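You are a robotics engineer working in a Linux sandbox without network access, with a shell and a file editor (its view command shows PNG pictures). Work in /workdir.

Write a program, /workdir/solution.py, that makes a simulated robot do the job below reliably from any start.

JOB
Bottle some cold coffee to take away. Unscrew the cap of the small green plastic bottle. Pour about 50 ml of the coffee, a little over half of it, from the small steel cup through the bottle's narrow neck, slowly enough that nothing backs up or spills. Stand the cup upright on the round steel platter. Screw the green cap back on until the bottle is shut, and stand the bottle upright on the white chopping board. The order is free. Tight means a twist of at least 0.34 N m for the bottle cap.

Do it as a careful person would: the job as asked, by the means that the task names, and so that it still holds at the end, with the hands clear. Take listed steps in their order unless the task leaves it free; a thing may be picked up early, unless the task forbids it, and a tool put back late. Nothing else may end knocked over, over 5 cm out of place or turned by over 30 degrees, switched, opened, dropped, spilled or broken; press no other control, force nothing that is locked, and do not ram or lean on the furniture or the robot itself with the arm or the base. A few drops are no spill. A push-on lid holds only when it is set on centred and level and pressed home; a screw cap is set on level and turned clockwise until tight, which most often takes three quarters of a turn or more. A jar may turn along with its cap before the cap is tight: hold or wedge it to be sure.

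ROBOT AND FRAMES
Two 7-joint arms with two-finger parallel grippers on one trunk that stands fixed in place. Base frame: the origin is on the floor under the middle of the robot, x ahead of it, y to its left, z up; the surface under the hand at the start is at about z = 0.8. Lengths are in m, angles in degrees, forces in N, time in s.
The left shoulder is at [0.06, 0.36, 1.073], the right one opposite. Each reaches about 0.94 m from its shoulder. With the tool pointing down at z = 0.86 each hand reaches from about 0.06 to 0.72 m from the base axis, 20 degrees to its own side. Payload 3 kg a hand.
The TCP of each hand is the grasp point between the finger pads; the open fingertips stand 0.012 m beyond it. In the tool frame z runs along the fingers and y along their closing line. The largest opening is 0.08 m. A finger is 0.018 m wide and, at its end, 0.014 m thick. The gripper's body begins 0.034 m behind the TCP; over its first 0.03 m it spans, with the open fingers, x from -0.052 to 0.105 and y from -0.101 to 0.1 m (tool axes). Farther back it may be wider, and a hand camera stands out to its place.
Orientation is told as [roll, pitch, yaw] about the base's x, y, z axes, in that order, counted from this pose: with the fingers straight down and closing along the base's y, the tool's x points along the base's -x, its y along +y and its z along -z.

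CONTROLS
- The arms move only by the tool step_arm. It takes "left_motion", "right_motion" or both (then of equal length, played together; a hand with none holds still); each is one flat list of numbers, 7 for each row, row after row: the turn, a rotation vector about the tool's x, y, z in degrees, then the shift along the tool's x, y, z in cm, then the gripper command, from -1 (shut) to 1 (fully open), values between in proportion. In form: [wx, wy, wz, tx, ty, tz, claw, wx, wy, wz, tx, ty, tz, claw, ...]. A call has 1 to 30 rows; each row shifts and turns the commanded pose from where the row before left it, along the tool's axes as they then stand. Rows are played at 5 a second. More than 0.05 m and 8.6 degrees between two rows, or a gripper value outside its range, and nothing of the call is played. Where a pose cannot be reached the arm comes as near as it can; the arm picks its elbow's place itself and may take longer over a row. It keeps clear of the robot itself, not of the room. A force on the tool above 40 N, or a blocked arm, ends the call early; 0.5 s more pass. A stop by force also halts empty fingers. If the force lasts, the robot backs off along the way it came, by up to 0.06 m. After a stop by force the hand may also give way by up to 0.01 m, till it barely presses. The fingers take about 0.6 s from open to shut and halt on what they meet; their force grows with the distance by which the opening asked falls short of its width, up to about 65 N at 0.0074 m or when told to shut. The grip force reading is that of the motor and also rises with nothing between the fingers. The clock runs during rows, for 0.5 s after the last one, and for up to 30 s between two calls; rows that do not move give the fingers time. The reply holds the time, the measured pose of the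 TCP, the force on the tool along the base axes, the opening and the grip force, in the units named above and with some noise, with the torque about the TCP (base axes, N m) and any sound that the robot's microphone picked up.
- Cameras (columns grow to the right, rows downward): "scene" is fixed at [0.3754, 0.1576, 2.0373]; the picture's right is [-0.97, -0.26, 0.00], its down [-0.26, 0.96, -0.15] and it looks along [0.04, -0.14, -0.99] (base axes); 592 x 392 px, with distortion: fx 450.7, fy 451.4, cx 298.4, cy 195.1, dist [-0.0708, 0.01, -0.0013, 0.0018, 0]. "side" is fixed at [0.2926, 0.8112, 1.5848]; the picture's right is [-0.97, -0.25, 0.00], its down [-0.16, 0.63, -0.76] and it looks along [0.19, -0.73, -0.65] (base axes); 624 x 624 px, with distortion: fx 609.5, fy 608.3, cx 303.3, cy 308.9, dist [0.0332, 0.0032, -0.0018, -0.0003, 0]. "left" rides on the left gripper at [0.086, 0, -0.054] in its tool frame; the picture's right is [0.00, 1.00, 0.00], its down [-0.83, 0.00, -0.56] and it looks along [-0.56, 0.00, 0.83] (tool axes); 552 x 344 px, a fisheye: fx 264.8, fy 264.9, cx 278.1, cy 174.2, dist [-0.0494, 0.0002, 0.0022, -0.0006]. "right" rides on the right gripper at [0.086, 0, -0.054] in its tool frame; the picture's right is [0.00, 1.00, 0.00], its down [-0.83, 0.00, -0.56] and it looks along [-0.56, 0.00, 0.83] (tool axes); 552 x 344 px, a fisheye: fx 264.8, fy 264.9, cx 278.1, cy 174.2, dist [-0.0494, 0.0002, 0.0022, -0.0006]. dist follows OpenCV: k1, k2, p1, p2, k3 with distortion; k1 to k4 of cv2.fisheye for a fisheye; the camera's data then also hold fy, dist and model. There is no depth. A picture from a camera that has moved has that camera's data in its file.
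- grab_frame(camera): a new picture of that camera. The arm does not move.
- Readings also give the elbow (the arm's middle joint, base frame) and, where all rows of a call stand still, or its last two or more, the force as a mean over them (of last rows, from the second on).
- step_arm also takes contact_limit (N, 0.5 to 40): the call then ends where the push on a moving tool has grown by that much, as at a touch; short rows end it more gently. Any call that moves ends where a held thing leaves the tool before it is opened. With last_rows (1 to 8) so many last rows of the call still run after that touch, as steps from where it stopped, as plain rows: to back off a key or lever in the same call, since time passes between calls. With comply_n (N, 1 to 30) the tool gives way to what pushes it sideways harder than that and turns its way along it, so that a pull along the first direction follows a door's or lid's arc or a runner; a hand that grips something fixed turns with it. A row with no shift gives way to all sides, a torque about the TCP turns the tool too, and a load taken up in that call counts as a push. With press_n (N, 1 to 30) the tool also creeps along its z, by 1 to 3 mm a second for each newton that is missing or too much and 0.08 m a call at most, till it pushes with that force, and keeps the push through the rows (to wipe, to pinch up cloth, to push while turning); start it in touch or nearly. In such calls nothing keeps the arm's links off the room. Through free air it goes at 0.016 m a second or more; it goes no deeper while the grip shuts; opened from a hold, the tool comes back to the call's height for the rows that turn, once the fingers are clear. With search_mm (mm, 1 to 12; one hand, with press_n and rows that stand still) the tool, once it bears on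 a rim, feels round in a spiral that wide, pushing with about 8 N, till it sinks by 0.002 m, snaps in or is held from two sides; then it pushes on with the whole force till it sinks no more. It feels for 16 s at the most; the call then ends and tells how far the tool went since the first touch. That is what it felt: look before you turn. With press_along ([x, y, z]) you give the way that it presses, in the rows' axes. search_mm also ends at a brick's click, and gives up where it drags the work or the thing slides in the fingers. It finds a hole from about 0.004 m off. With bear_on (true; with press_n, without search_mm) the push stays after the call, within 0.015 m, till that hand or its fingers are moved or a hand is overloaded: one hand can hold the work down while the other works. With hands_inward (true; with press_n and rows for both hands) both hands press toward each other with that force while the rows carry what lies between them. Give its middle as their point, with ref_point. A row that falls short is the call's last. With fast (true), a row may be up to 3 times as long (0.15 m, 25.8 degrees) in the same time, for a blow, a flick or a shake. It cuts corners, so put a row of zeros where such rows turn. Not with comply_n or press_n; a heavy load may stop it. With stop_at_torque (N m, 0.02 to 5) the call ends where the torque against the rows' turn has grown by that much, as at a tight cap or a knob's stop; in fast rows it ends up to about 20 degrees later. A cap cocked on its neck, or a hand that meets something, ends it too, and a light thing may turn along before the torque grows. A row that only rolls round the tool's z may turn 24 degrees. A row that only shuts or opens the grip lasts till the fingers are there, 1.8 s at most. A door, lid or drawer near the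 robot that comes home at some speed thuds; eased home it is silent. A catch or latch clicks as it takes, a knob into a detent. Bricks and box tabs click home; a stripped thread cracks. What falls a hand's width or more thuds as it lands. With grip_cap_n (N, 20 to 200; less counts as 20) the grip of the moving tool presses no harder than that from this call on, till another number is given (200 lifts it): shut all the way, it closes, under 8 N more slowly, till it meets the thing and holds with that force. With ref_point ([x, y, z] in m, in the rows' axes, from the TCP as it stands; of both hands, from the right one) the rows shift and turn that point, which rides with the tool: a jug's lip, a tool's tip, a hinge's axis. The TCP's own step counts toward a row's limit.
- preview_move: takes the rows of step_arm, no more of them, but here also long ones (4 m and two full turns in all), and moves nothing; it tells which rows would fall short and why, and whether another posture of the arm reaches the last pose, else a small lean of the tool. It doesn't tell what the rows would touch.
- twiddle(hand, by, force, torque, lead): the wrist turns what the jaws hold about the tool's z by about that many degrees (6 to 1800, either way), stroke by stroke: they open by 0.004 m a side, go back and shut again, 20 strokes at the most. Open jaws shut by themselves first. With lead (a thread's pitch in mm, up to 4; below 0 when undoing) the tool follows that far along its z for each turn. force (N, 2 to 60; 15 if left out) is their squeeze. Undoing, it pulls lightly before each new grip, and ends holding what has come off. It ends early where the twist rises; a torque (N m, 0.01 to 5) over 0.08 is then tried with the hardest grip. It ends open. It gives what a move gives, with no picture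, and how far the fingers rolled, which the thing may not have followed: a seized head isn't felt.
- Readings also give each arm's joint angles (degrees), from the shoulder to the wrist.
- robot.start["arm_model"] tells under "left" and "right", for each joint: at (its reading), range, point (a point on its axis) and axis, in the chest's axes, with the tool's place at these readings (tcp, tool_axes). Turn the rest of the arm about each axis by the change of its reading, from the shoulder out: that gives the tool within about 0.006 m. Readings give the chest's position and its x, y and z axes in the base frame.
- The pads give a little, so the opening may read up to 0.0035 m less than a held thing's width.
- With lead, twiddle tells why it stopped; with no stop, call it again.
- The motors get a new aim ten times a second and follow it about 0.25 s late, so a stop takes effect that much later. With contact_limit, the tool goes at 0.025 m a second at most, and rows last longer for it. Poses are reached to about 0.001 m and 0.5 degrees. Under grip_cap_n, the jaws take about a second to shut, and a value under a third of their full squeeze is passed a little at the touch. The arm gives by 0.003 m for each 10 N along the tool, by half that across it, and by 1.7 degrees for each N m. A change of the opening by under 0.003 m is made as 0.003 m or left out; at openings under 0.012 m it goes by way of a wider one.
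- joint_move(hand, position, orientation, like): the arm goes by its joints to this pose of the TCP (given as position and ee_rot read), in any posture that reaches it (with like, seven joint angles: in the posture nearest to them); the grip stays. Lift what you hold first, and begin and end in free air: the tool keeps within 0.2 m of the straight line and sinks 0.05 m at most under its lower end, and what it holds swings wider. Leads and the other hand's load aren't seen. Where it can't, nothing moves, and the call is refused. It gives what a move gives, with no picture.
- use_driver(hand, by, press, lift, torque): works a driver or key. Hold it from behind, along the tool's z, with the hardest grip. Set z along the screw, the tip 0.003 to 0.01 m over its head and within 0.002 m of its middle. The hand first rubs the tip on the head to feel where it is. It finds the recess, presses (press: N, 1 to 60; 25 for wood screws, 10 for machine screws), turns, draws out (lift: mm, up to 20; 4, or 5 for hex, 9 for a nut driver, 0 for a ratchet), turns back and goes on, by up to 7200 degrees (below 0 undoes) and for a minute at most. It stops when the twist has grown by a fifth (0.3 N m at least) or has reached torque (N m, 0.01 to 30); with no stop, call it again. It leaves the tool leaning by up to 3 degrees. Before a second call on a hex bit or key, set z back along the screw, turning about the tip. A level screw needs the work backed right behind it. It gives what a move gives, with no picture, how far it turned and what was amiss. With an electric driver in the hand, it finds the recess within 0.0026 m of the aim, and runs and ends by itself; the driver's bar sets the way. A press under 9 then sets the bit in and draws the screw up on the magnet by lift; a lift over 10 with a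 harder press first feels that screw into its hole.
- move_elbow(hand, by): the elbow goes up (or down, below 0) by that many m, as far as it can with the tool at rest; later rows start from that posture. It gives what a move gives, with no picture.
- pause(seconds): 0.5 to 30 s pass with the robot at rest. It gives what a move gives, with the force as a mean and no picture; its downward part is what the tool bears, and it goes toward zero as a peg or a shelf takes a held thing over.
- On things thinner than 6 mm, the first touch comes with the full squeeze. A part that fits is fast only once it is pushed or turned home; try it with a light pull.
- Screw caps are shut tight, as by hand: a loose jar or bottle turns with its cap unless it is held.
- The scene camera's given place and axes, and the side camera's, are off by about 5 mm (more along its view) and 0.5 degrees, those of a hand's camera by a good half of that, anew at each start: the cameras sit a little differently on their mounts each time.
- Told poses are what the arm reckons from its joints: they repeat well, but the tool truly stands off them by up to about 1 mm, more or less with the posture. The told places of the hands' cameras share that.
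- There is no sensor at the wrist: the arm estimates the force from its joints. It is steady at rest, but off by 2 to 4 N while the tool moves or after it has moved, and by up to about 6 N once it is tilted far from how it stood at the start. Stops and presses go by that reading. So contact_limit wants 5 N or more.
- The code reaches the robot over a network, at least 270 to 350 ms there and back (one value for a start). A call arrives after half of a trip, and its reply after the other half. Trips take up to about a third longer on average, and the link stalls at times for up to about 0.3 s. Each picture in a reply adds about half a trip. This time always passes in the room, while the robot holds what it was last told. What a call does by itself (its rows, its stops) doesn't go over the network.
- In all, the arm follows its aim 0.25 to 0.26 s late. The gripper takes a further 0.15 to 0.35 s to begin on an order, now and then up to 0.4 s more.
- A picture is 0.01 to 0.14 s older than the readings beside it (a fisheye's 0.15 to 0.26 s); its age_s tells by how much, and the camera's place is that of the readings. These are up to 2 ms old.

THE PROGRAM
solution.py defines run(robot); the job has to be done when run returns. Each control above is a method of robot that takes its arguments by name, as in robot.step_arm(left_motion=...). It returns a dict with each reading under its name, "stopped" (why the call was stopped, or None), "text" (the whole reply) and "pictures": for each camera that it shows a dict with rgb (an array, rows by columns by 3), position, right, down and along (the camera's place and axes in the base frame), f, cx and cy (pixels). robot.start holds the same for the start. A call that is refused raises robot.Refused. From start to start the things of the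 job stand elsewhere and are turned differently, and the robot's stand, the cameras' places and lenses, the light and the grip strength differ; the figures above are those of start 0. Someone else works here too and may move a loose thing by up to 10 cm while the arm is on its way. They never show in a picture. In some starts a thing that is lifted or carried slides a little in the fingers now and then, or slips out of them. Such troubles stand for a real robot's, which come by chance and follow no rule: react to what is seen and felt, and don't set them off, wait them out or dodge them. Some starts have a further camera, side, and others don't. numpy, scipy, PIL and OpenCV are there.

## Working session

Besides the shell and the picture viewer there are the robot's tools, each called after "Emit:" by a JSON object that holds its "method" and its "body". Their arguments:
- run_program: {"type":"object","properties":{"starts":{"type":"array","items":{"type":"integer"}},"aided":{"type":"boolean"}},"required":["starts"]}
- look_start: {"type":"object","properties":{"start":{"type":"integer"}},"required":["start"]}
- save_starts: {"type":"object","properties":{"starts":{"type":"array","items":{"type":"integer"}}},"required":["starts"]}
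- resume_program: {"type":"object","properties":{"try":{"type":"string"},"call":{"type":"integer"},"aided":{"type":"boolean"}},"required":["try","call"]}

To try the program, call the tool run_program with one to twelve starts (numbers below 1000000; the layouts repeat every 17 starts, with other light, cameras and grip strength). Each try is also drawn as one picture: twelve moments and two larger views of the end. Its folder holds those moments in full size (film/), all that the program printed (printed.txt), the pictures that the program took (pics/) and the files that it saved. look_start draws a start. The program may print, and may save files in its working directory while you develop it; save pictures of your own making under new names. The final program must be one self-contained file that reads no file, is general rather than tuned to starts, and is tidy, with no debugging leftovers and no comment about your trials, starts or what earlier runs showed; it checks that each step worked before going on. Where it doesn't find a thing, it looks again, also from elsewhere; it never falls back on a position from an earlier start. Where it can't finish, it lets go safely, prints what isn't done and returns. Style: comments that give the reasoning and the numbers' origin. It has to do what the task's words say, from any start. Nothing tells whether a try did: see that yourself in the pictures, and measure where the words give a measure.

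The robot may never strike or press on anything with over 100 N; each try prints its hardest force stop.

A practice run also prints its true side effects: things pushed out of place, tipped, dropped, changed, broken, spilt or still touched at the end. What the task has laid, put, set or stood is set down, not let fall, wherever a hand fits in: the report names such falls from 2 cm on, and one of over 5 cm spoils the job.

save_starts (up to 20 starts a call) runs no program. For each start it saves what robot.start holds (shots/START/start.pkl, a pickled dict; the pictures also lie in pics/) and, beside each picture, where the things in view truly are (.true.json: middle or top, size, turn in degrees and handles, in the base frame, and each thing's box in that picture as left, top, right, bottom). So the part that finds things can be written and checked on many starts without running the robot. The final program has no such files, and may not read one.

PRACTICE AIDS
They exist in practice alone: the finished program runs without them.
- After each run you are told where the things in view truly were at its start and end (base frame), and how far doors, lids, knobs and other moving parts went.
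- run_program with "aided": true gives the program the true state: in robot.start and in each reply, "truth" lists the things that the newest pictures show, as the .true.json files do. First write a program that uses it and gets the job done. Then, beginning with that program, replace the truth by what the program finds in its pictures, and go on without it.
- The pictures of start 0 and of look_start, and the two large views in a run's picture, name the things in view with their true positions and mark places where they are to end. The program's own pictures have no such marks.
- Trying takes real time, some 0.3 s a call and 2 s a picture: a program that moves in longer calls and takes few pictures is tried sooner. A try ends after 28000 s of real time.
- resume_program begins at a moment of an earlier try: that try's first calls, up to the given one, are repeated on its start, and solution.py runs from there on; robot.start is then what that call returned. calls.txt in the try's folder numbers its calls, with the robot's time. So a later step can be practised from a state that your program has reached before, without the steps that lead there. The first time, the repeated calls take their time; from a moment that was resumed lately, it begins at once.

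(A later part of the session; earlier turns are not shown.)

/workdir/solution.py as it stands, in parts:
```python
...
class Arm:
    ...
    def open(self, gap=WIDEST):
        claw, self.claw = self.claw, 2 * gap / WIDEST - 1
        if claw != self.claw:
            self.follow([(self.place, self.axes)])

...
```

View /tmp/m0.png

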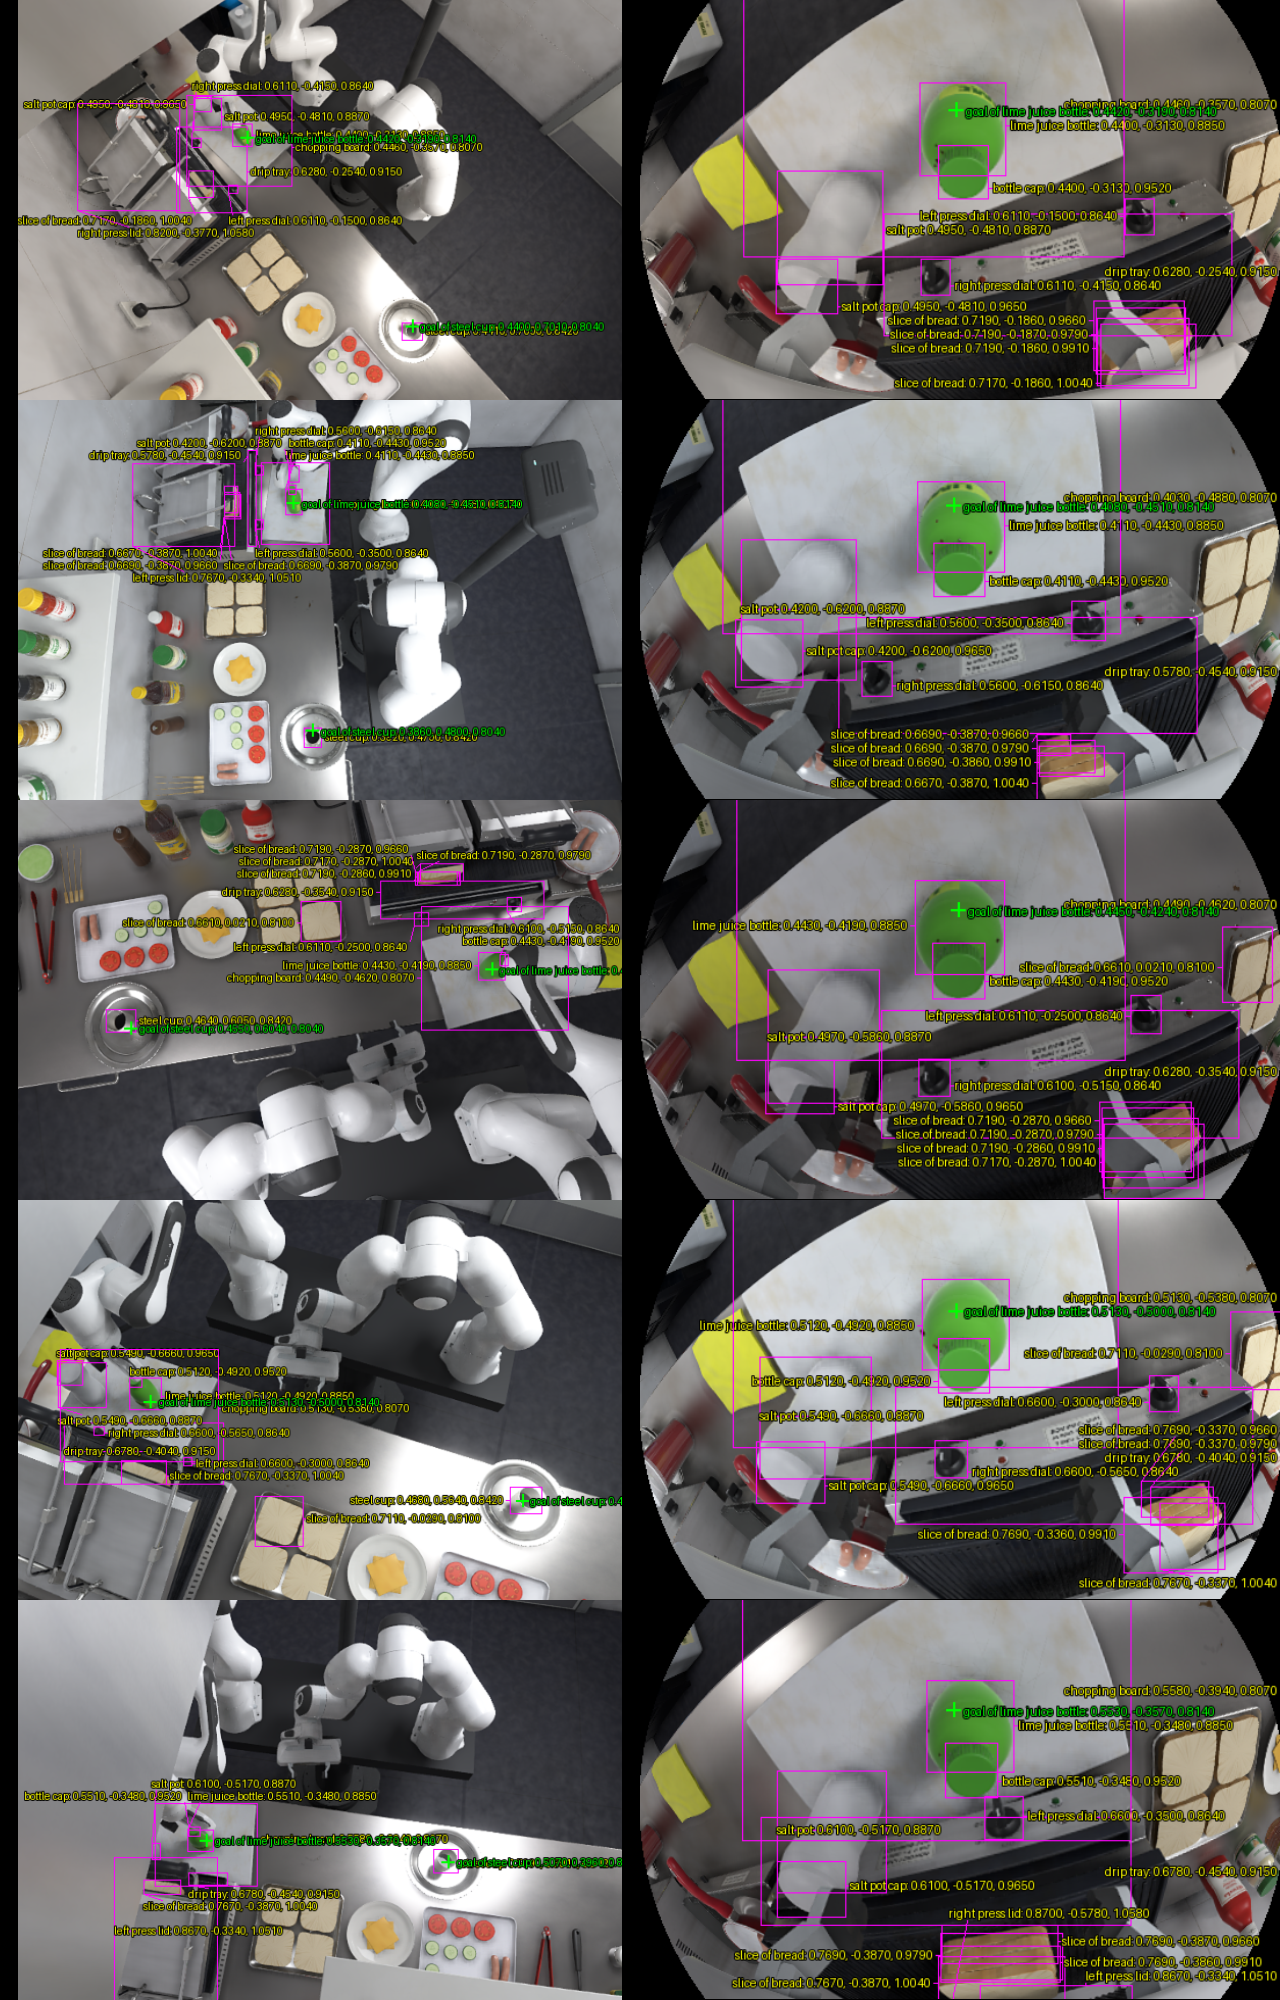

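View /tmp/m1.png

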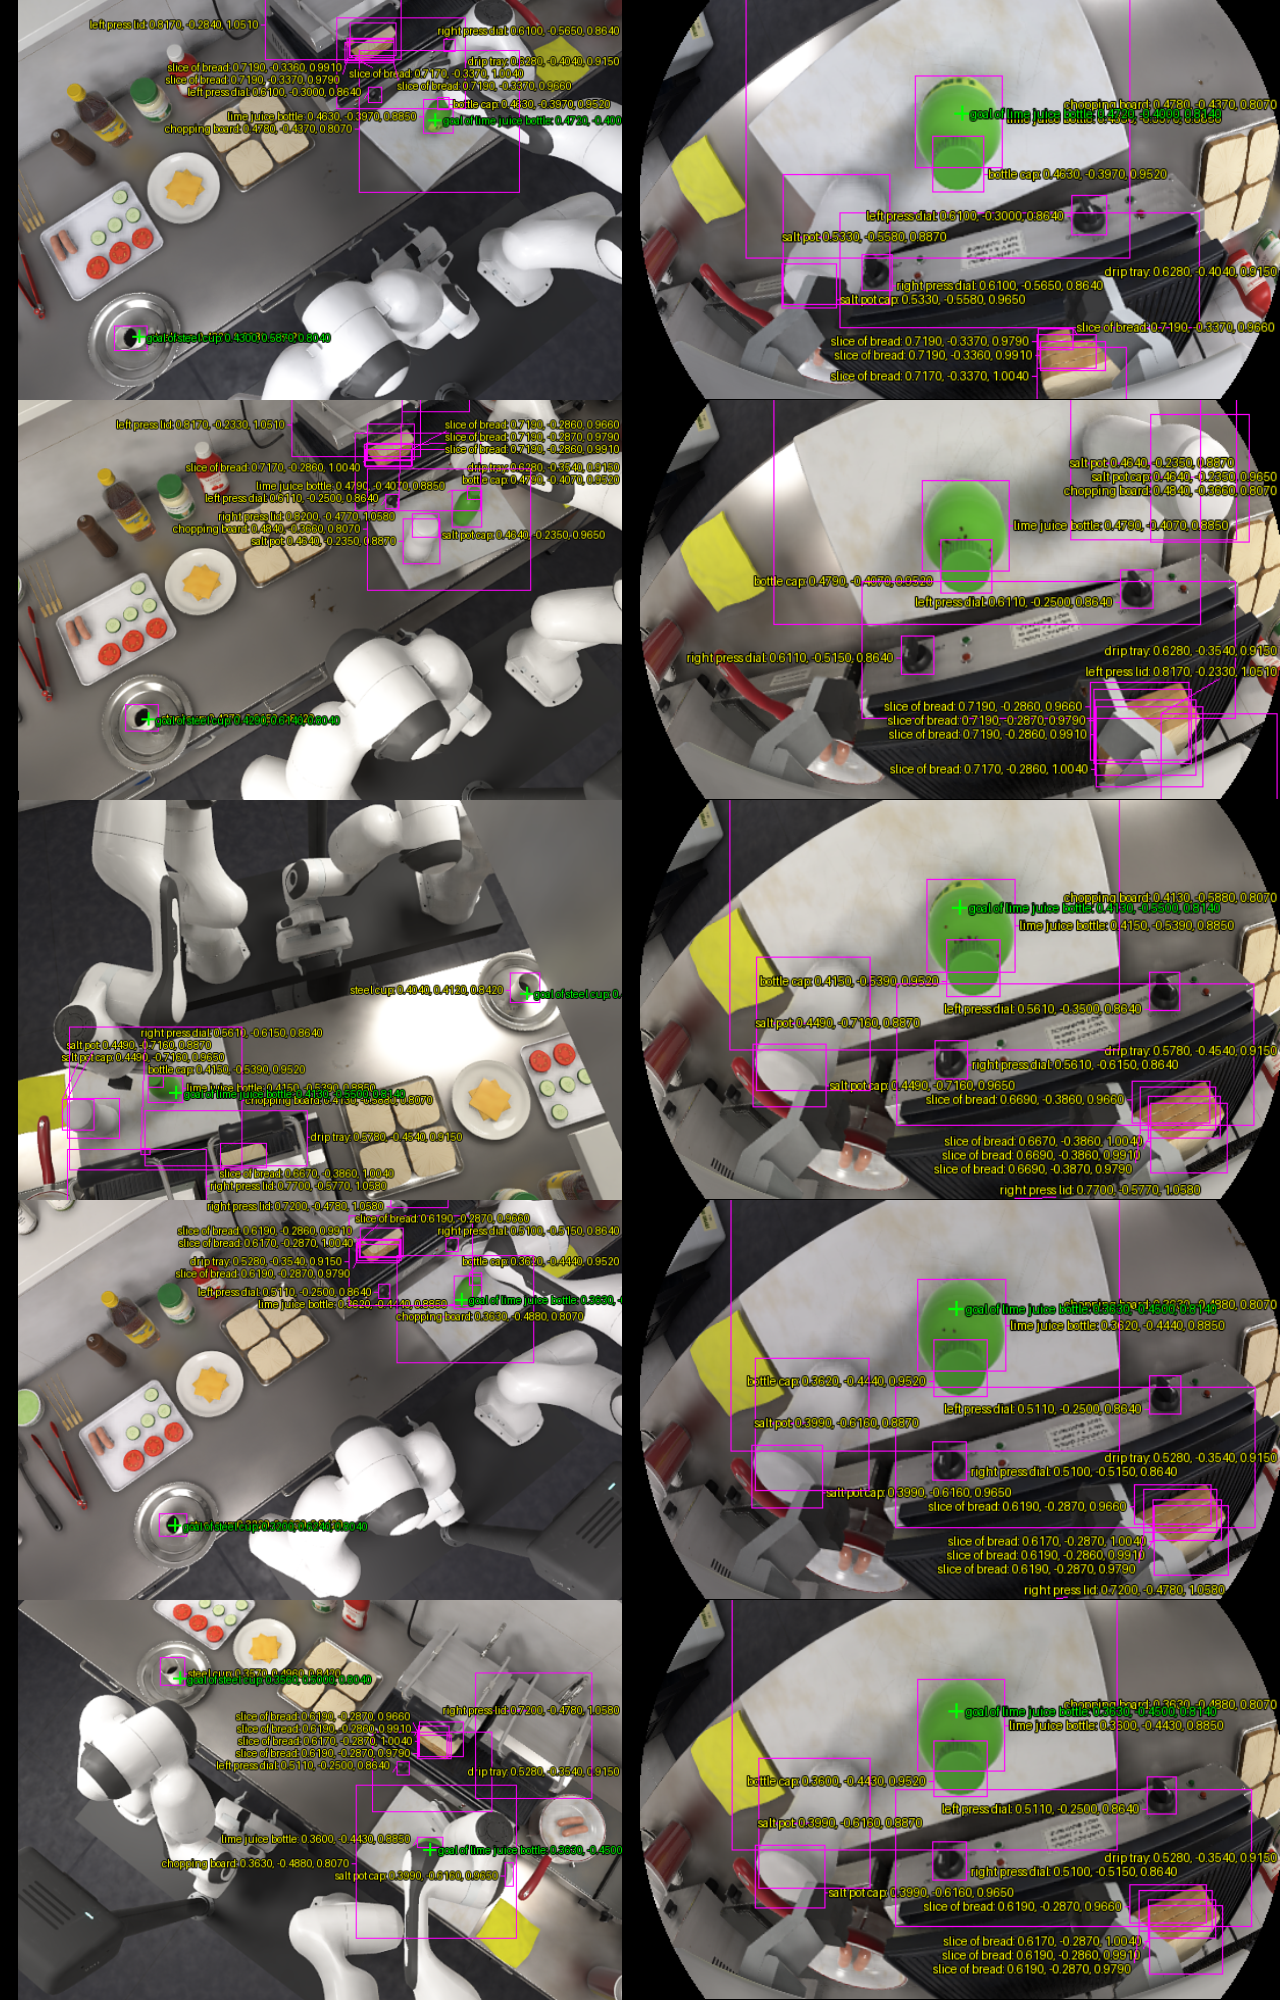

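Emit:
{"method": "run_program", "body": {"starts": [227,228,229,230,231,232,233]}}

```text
start 227: the program ran to its end; ended at 326 s after 178 calls; force stops 0; side effects: none; picture: runs/069_start227/film.png
truly, at the start (base frame, m): lime juice bottle middle [0.463, 0.167, 0.871], turned 64.0 degrees; steel cup middle [0.541, 0.286, 0.838], turned -56.0 degrees; platter top [0.476, 0.634, 0.804], turned -77.0 degrees; white chopping board top [0.524, -0.262, 0.814], turned 6.0 degrees; salt pot cap middle [0.472, -0.1, 0.965], turned 6.0 degrees; bottle cap middle [0.463, 0.167, 0.938], turned 64.0 degrees; salt pot middle [0.472, -0.1, 0.887], turned 6.0 degrees
truly, at the end (base frame, m): lime juice bottle middle [0.525, -0.269, 0.885], turned -39.0 degrees; steel cup middle [0.48, 0.631, 0.842], turned -11.0 degrees; platter top [0.476, 0.634, 0.804], turned -77.0 degrees; white chopping board top [0.524, -0.262, 0.814], turned 6.0 degrees; bottle cap middle [0.525, -0.269, 0.952], turned 40.0 degrees; salt pot cap middle [0.472, -0.1, 0.965], turned 6.0 degrees; drip tray middle [0.678, -0.304, 0.915], turned 180.0 degrees; left press dial middle [0.661, -0.2, 0.864], turned to 0.0 degrees (shut 0.0, open 240.0); slice of bread middle [0.767, -0.237, 1.004]; salt pot middle [0.472, -0.1, 0.887], turned 6.0 degrees; chopping board middle [0.52, -0.224, 0.807], turned 6.0 degrees; slice of bread middle [0.769, -0.236, 0.991]; slice of bread middle [0.769, -0.237, 0.979]; slice of bread middle [0.769, -0.237, 0.966]; right press dial middle [0.66, -0.465, 0.864], turned to 0.0 degrees (shut 0.0, open 240.0); left press lid middle [0.867, -0.184, 1.051], turned to 17.5 degrees (shut 0.0, open 42.0)
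truly, parts that move: right press dial turns from 0 (shut) to 240 (open) degrees: 0 at the start, 0 to 0 on the way, 0 at the end; left press dial turns from 0 (shut) to 240 (open) degrees: 0 at the start, 0 to 0 on the way, 0 at the end; left press lid turns from 0 (shut) to 42 (open) degrees: 17.5 at the start, 17.5 to 17.5 on the way, 17.5 at the end; right counter drawer slides from 0 (shut) to 380 (open) mm: 0 at the start, 0 to 0 on the way, 0 at the end; left counter drawer slides from 0 (shut) to 380 (open) mm: 0 at the start, 0 to 0 on the way, 0 at the end
Poured about 52 ml.
Shut the cap with about 0.6 N m.
Trying to stand the bottle on the board: the right arm stopped: stopped in row 5 (right hand): the held thing left the tool; the commanded pose is now the measured one
Done.

start 228: the program ran to its end; ended at 300 s after 161 calls; force stops 0; side effects: none; picture: runs/069_start228/film.png
truly, at the start (base frame, m): lime juice bottle middle [0.532, 0.073, 0.871], turned -180.0 degrees; steel cup middle [0.473, 0.251, 0.838], turned 43.0 degrees; platter top [0.438, 0.442, 0.804], turned 94.0 degrees; white chopping board top [0.463, -0.45, 0.814], turned 180.0 degrees; left press lid middle [0.817, -0.234, 1.051], turned to 17.5 degrees (shut 0.0, open 42.0); slice of bread middle [0.717, -0.287, 1.004]; slice of bread middle [0.719, -0.286, 0.991]; slice of bread middle [0.719, -0.287, 0.979]; slice of bread middle [0.719, -0.287, 0.966]; bottle cap middle [0.532, 0.073, 0.938], turned -180.0 degrees; left press dial middle [0.611, -0.25, 0.864], turned to 0.0 degrees (shut 0.0, open 240.0); drip tray middle [0.628, -0.354, 0.915], turned 180.0 degrees; right press lid middle [0.82, -0.478, 1.058], turned to 20.5 degrees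 (shut 0.0, open 42.0); sandwich press plug middle [1.032, -0.01, 1.16], turned -90.0 degrees; slice of bread middle [0.661, 0.021, 0.81]; spice jar middle [0.9, 0.4, 1.5], turned -86.0 degrees
truly, at the end (base frame, m): lime juice bottle middle [0.46, -0.439, 0.885], turned 50.0 degrees; steel cup middle [0.441, 0.44, 0.842], turned 70.0 degrees; platter top [0.438, 0.442, 0.804], turned 94.0 degrees; white chopping board top [0.463, -0.45, 0.814], turned 180.0 degrees; bottle cap middle [0.46, -0.439, 0.952], turned 147.0 degrees; salt pot cap middle [0.499, -0.616, 0.965], turned 180.0 degrees; drip tray middle [0.628, -0.354, 0.915], turned 180.0 degrees; salt pot middle [0.499, -0.616, 0.887], turned 180.0 degrees; chopping board middle [0.463, -0.488, 0.807], turned 180.0 degrees; right press dial middle [0.61, -0.515, 0.864], turned to 0.0 degrees (shut 0.0, open 240.0); slice of bread middle [0.717, -0.287, 1.004]; slice of bread middle [0.719, -0.286, 0.991]; left press dial middle [0.611, -0.25, 0.864], turned to 0.0 degrees (shut 0.0, open 240.0); slice of bread middle [0.719, -0.287, 0.979]; slice of bread middle [0.719, -0.287, 0.966]; right press lid middle [0.82, -0.478, 1.058], turned to 20.5 degrees (shut 0.0, open 42.0)
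truly, parts that move: left press lid turns from 0 (shut) to 42 (open) degrees: 17.5 at the start, 17.5 to 17.5 on the way, 17.5 at the end; left press dial turns from 0 (shut) to 240 (open) degrees: 0 at the start, 0 to 0 on the way, 0 at the end; right press lid turns from 0 (shut) to 42 (open) degrees: 20.5 at the start, 20.5 to 20.5 on the way, 20.5 at the end; right press dial turns from 0 (shut) to 240 (open) degrees: 0 at the start, 0 to 0 on the way, 0 at the end; right counter drawer slides from 0 (shut) to 380 (open) mm: 0 at the start, 0 to 0 on the way, 0 at the end
Poured about 50 ml.
Shut the cap with about 0.5 N m.
Done.

start 229: the program ran to its end; ended at 283 s after 155 calls; force stops 0; side effects: none; picture: runs/069_start229/film.png
truly, at the start (base frame, m): lime juice bottle middle [0.436, 0.049, 0.871], turned 140.0 degrees; steel cup middle [0.481, 0.284, 0.838], turned 87.0 degrees; platter top [0.51, 0.52, 0.804], turned 180.0 degrees; white chopping board top [0.513, -0.4, 0.814], turned -180.0 degrees; slice of bread middle [0.767, -0.236, 1.004]; slice of bread middle [0.769, -0.236, 0.991]; slice of bread middle [0.769, -0.237, 0.979]; slice of bread middle [0.769, -0.236, 0.966]; left press lid middle [0.867, -0.183, 1.051], turned to 17.5 degrees (shut 0.0, open 42.0); bottle cap middle [0.436, 0.049, 0.938], turned 140.0 degrees; left press dial middle [0.661, -0.2, 0.864], turned to 0.0 degrees (shut 0.0, open 240.0); drip tray middle [0.678, -0.304, 0.915], turned -180.0 degrees; slice of bread middle [0.711, 0.072, 0.81]; right press lid middle [0.87, -0.427, 1.058], turned to 20.5 degrees (shut 0.0, open 42.0)
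truly, at the end (base frame, m): lime juice bottle middle [0.509, -0.392, 0.885], turned 16.0 degrees; steel cup middle [0.512, 0.52, 0.842], turned 117.0 degrees; platter top [0.51, 0.52, 0.804], turned -180.0 degrees; white chopping board top [0.513, -0.4, 0.814], turned 180.0 degrees; bottle cap middle [0.509, -0.392, 0.952], turned 106.0 degrees; salt pot cap middle [0.549, -0.566, 0.965], turned 180.0 degrees; drip tray middle [0.678, -0.304, 0.915], turned -180.0 degrees; salt pot middle [0.549, -0.566, 0.887], turned 180.0 degrees; chopping board middle [0.513, -0.438, 0.807], turned 180.0 degrees; right press dial middle [0.661, -0.465, 0.864], turned to 0.0 degrees (shut 0.0, open 240.0); slice of bread middle [0.767, -0.236, 1.004]; slice of bread middle [0.769, -0.236, 0.991]; left press dial middle [0.661, -0.2, 0.864], turned to 0.0 degrees (shut 0.0, open 240.0); slice of bread middle [0.769, -0.237, 0.979]; slice of bread middle [0.769, -0.236, 0.966]; right press lid middle [0.87, -0.427, 1.058], turned to 20.5 degrees (shut 0.0, open 42.0)
truly, parts that move: left press lid turns from 0 (shut) to 42 (open) degrees: 17.5 at the start, 17.5 to 17.5 on the way, 17.5 at the end; left press dial turns from 0 (shut) to 240 (open) degrees: 0 at the start, 0 to 0 on the way, 0 at the end; right press lid turns from 0 (shut) to 42 (open) degrees: 20.5 at the start, 20.5 to 20.5 on the way, 20.5 at the end; right press dial turns from 0 (shut) to 240 (open) degrees: 0 at the start, 0 to 0 on the way, 0 at the end; right counter drawer slides from 0 (shut) to 380 (open) mm: 0 at the start, 0 to 0 on the way, 0 at the end; left counter drawer slides from 0 (shut) to 380 (open) mm: 0 at the start, 0 to 0 on the way, 0 at the end
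Poured about 50 ml.
Shut the cap with about 0.6 N m.
Done.

start 230: the program ran to its end; ended at 288 s after 157 calls; force stops 0; side effects: none; picture: runs/069_start230/film.png
truly, at the start (base frame, m): lime juice bottle middle [0.461, 0.045, 0.871], turned 44.0 degrees; steel cup middle [0.564, 0.173, 0.838], turned -123.0 degrees; platter top [0.51, 0.42, 0.804], turned 180.0 degrees; white chopping board top [0.519, -0.44, 0.814], turned -7.0 degrees; salt pot cap middle [0.503, -0.271, 0.965], turned -7.0 degrees; slice of bread middle [0.767, -0.337, 1.004]; salt pot middle [0.503, -0.271, 0.887], turned -7.0 degrees; bottle cap middle [0.461, 0.045, 0.938], turned 44.0 degrees; slice of bread middle [0.769, -0.336, 0.991]; slice of bread middle [0.769, -0.337, 0.979]; slice of bread middle [0.769, -0.337, 0.966]; left press lid middle [0.867, -0.284, 1.051], turned to 17.5 degrees (shut 0.0, open 42.0); left press dial middle [0.66, -0.3, 0.864], turned to 0.0 degrees (shut 0.0, open 240.0); drip tray middle [0.678, -0.404, 0.915], turned 180.0 degrees; lid middle [1.0, 0.35, 1.067], turned -85.0 degrees; slice of bread middle [0.711, -0.029, 0.81]
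truly, at the end (base frame, m): lime juice bottle middle [0.519, -0.448, 0.885], turned -80.0 degrees; steel cup middle [0.515, 0.42, 0.842], turned -95.0 degrees; platter top [0.51, 0.42, 0.804], turned 180.0 degrees; white chopping board top [0.519, -0.44, 0.814], turned -7.0 degrees; bottle cap middle [0.519, -0.448, 0.952], turned 12.0 degrees; salt pot cap middle [0.503, -0.271, 0.965], turned -7.0 degrees; drip tray middle [0.678, -0.404, 0.915], turned 180.0 degrees; salt pot middle [0.503, -0.271, 0.887], turned -7.0 degrees; chopping board middle [0.524, -0.402, 0.807], turned -7.0 degrees; right press dial middle [0.66, -0.565, 0.864], turned to 0.0 degrees (shut 0.0, open 240.0); slice of bread middle [0.767, -0.337, 1.004]; left press dial middle [0.66, -0.3, 0.864], turned to 0.0 degrees (shut 0.0, open 240.0); slice of bread middle [0.769, -0.336, 0.991]; slice of bread middle [0.769, -0.337, 0.979]; slice of bread middle [0.769, -0.337, 0.966]; right press lid middle [0.87, -0.528, 1.058], turned to 20.5 degrees (shut 0.0, open 42.0)
truly, parts that move: left press lid turns from 0 (shut) to 42 (open) degrees: 17.5 at the start, 17.5 to 17.5 on the way, 17.5 at the end; left press dial turns from 0 (shut) to 240 (open) degrees: 0 at the start, 0 to 0 on the way, 0 at the end; right counter drawer slides from 0 (shut) to 380 (open) mm: 0 at the start, 0 to 0 on the way, 0 at the end; right press dial turns from 0 (shut) to 240 (open) degrees: 0 at the start, 0 to 0 on the way, 0 at the end; left counter drawer slides from 0 (shut) to 380 (open) mm: 0 at the start, 0 to 0 on the way, 0 at the end; right press lid turns from 0 (shut) to 42 (open) degrees: 20.5 at the start, 20.5 to 20.5 on the way, 20.5 at the end
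Poured about 50 ml.
Shut the cap with about 0.7 N m.
Done.

start 231: the program ran to its end; ended at 290 s after 155 calls; force stops 0; side effects: none; picture: runs/069_start231/film.png
truly, at the start (base frame, m): lime juice bottle middle [0.547, -0.088, 0.871], turned -176.0 degrees; steel cup middle [0.471, 0.122, 0.838], turned -25.0 degrees; platter top [0.44, 0.303, 0.804], turned 7.0 degrees; white chopping board top [0.487, -0.419, 0.814], turned 179.0 degrees; slice of bread middle [0.717, -0.386, 1.004]; slice of bread middle [0.719, -0.386, 0.991]; slice of bread middle [0.719, -0.387, 0.979]; slice of bread middle [0.719, -0.386, 0.966]; left press lid middle [0.817, -0.333, 1.051], turned to 17.5 degrees (shut 0.0, open 42.0); drip tray middle [0.628, -0.454, 0.915], turned -180.0 degrees; bottle cap middle [0.547, -0.088, 0.938], turned -176.0 degrees; left press dial middle [0.611, -0.35, 0.864], turned to 0.0 degrees (shut 0.0, open 240.0); salt pot cap middle [0.52, -0.585, 0.965], turned 179.0 degrees; right press lid middle [0.82, -0.577, 1.058], turned to 20.5 degrees (shut 0.0, open 42.0); chopping board middle [0.486, -0.457, 0.807], turned 179.0 degrees; salt pot middle [0.52, -0.585, 0.887], turned 179.0 degrees
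truly, at the end (base frame, m): lime juice bottle middle [0.484, -0.411, 0.885], turned 78.0 degrees; steel cup middle [0.441, 0.304, 0.842], turned -4.0 degrees; platter top [0.44, 0.303, 0.804], turned 7.0 degrees; white chopping board top [0.487, -0.419, 0.814], turned 179.0 degrees; bottle cap middle [0.484, -0.411, 0.952], turned 167.0 degrees; salt pot cap middle [0.52, -0.585, 0.965], turned 179.0 degrees; drip tray middle [0.628, -0.454, 0.915], turned -180.0 degrees; left press dial middle [0.611, -0.35, 0.864], turned to 0.0 degrees (shut 0.0, open 240.0); slice of bread middle [0.717, -0.386, 1.004]; slice of bread middle [0.719, -0.386, 0.991]; slice of bread middle [0.719, -0.387, 0.979]; salt pot middle [0.52, -0.585, 0.887], turned 179.0 degrees; slice of bread middle [0.719, -0.386, 0.966]; chopping board middle [0.486, -0.457, 0.807], turned 179.0 degrees; right press dial middle [0.611, -0.615, 0.864], turned to 0.0 degrees (shut 0.0, open 240.0); left press lid middle [0.817, -0.333, 1.051], turned to 17.5 degrees (shut 0.0, open 42.0)
truly, parts that move: left press lid turns from 0 (shut) to 42 (open) degrees: 17.5 at the start, 17.5 to 17.5 on the way, 17.5 at the end; left press dial turns from 0 (shut) to 240 (open) degrees: 0 at the start, 0 to 0 on the way, 0 at the end; right press lid turns from 0 (shut) to 42 (open) degrees: 20.5 at the start, 20.5 to 20.5 on the way, 20.5 at the end; right press dial turns from 0 (shut) to 240 (open) degrees: 0 at the start, 0 to 0 on the way, 0 at the end; right counter drawer slides from 0 (shut) to 380 (open) mm: 0 at the start, 0 to 0 on the way, 0 at the end
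Poured about 52 ml.
Shut the cap with about 0.7 N m.
Done.

start 232: the program ran to its end; ended at 293 s after 161 calls; force stops 0; side effects: none; picture: runs/069_start232/film.png
truly, at the start (base frame, m): lime juice bottle middle [0.409, 0.142, 0.871], turned 91.0 degrees; steel cup middle [0.433, 0.362, 0.838], turned 156.0 degrees; platter top [0.458, 0.63, 0.804], turned -94.0 degrees; white chopping board top [0.463, -0.35, 0.814], turned 180.0 degrees; bottle cap middle [0.409, 0.142, 0.938], turned 91.0 degrees; slice of bread middle [0.717, -0.187, 1.004]; slice of bread middle [0.719, -0.186, 0.991]; slice of bread middle [0.719, -0.187, 0.979]; slice of bread middle [0.719, -0.187, 0.966]; left press dial middle [0.611, -0.15, 0.864], turned to 0.0 degrees (shut 0.0, open 240.0); left press lid middle [0.817, -0.134, 1.051], turned to 17.5 degrees (shut 0.0, open 42.0); drip tray middle [0.628, -0.254, 0.915], turned 180.0 degrees; slice of bread middle [0.661, 0.121, 0.81]
truly, at the end (base frame, m): lime juice bottle middle [0.459, -0.343, 0.885], turned -47.0 degrees; steel cup middle [0.461, 0.628, 0.842], turned -171.0 degrees; platter top [0.458, 0.63, 0.804], turned -94.0 degrees; white chopping board top [0.463, -0.35, 0.814], turned 180.0 degrees; bottle cap middle [0.459, -0.343, 0.952], turned 47.0 degrees; salt pot cap middle [0.499, -0.516, 0.965], turned 180.0 degrees; drip tray middle [0.628, -0.254, 0.915], turned 180.0 degrees; salt pot middle [0.499, -0.516, 0.887], turned 180.0 degrees; chopping board middle [0.463, -0.388, 0.807], turned 180.0 degrees; right press dial middle [0.61, -0.415, 0.864], turned to 0.0 degrees (shut 0.0, open 240.0); slice of bread middle [0.717, -0.187, 1.004]; slice of bread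 middle [0.719, -0.186, 0.991]; slice of bread middle [0.719, -0.187, 0.979]; left press dial middle [0.611, -0.15, 0.864], turned to 0.0 degrees (shut 0.0, open 240.0); slice of bread middle [0.719, -0.187, 0.966]; right press lid middle [0.82, -0.378, 1.058], turned to 20.5 degrees (shut 0.0, open 42.0)
truly, parts that move: left press dial turns from 0 (shut) to 240 (open) degrees: 0 at the start, 0 to 0 on the way, 0 at the end; left press lid turns from 0 (shut) to 42 (open) degrees: 17.5 at the start, 17.5 to 17.5 on the way, 17.5 at the end; right press dial turns from 0 (shut) to 240 (open) degrees: 0 at the start, 0 to 0 on the way, 0 at the end; right press lid turns from 0 (shut) to 42 (open) degrees: 20.5 at the start, 20.5 to 20.5 on the way, 20.5 at the end; right counter drawer slides from 0 (shut) to 380 (open) mm: 0 at the start, 0 to 0 on the way, 0 at the end; left counter drawer slides from 0 (shut) to 380 (open) mm: 0 at the start, 0 to 0 on the way, 0 at the end
Poured about 49 ml.
Shut the cap with about 0.7 N m.
Done.

start 233: the program ran to its end; ended at 360 s after 194 calls; force stops 0; side effects: none; picture: runs/069_start233/film.png
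truly, at the start (base frame, m): lime juice bottle middle [0.313, 0.053, 0.871], turned 22.0 degrees; steel cup middle [0.387, 0.329, 0.838], turned 64.0 degrees; platter top [0.41, 0.52, 0.804], turned 180.0 degrees; white chopping board top [0.413, -0.4, 0.814], turned -180.0 degrees; slice of bread middle [0.667, -0.236, 1.004]; bottle cap middle [0.313, 0.053, 0.938], turned 22.0 degrees; slice of bread middle [0.669, -0.236, 0.991]; slice of bread middle [0.669, -0.237, 0.979]; left press lid middle [0.767, -0.183, 1.051], turned to 17.5 degrees (shut 0.0, open 42.0); slice of bread middle [0.669, -0.236, 0.966]; left press dial middle [0.561, -0.2, 0.864], turned to 0.0 degrees (shut 0.0, open 240.0); drip tray middle [0.578, -0.304, 0.915], turned -180.0 degrees; slice of cheese middle [0.65, 0.375, 0.811]; slice of bread middle [0.611, 0.187, 0.81]; slice of cheese middle [0.65, 0.375, 0.808]; side plate middle [0.65, 0.375, 0.81], turned 180.0 degrees
truly, at the end (base frame, m): lime juice bottle middle [0.413, -0.394, 0.885], turned -76.0 degrees; steel cup middle [0.415, 0.52, 0.842], turned 100.0 degrees; platter top [0.41, 0.52, 0.804], turned 180.0 degrees; white chopping board top [0.413, -0.4, 0.814], turned -180.0 degrees; bottle cap middle [0.413, -0.394, 0.952], turned 34.0 degrees; salt pot cap middle [0.449, -0.566, 0.965], turned -180.0 degrees; drip tray middle [0.578, -0.304, 0.915], turned -180.0 degrees; salt pot middle [0.449, -0.566, 0.887], turned -180.0 degrees; right press dial middle [0.561, -0.465, 0.864], turned to 0.0 degrees (shut 0.0, open 240.0); chopping board middle [0.413, -0.438, 0.807], turned -180.0 degrees; slice of bread middle [0.667, -0.236, 1.004]; slice of bread middle [0.669, -0.236, 0.991]; slice of bread middle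 [0.669, -0.237, 0.979]; left press dial middle [0.561, -0.2, 0.864], turned to 0.0 degrees (shut 0.0, open 240.0); slice of bread middle [0.669, -0.236, 0.966]; right press lid middle [0.77, -0.427, 1.058], turned to 20.5 degrees (shut 0.0, open 42.0)
truly, parts that move: left press lid turns from 0 (shut) to 42 (open) degrees: 17.5 at the start, 17.5 to 17.5 on the way, 17.5 at the end; left press dial turns from 0 (shut) to 240 (open) degrees: 0 at the start, 0 to 0 on the way, 0 at the end; right press dial turns from 0 (shut) to 240 (open) degrees: 0 at the start, 0 to 0 on the way, 0 at the end; right press lid turns from 0 (shut) to 42 (open) degrees: 20.5 at the start, 20.5 to 20.5 on the way, 20.5 at the end; right counter drawer slides from 0 (shut) to 380 (open) mm: 0 at the start, 0 to 0 on the way, 0 at the end; left counter drawer slides from 0 (shut) to 380 (open) mm: 0 at the start, 0 to 0 on the way, 0 at the end
Poured about 51 ml.
Trying to find the board again: the right arm stopped: stopped in row 10 (right hand): the held thing left the tool; the commanded pose is now the measured one
Shut the cap with about 0.6 N m.
Trying to stand the bottle on the board: the right arm stopped: stopped in row 5 (right hand): the held thing left the tool; the commanded pose is now the measured one
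Done.
```

```bash
cd /workdir; python3 -c "
from PIL import Image
import glob
ds=sorted(glob.glob('runs/069_*'))
m=Image.new('RGB',(1280,400*5))
for i,d in enumerate(ds[1:6]):
    m.paste(Image.open(d+'/film.png').crop((0,600,1280,1000)),(0,400*i))
m.save('/tmp/m0.png')"; cmp solution.py runs/069_start233/solution.py && echo same; grep -n -i "thud\|left the tool\|crack" runs/06[89]_*/calls.txt | cut -c1-260
```

```text
same
```

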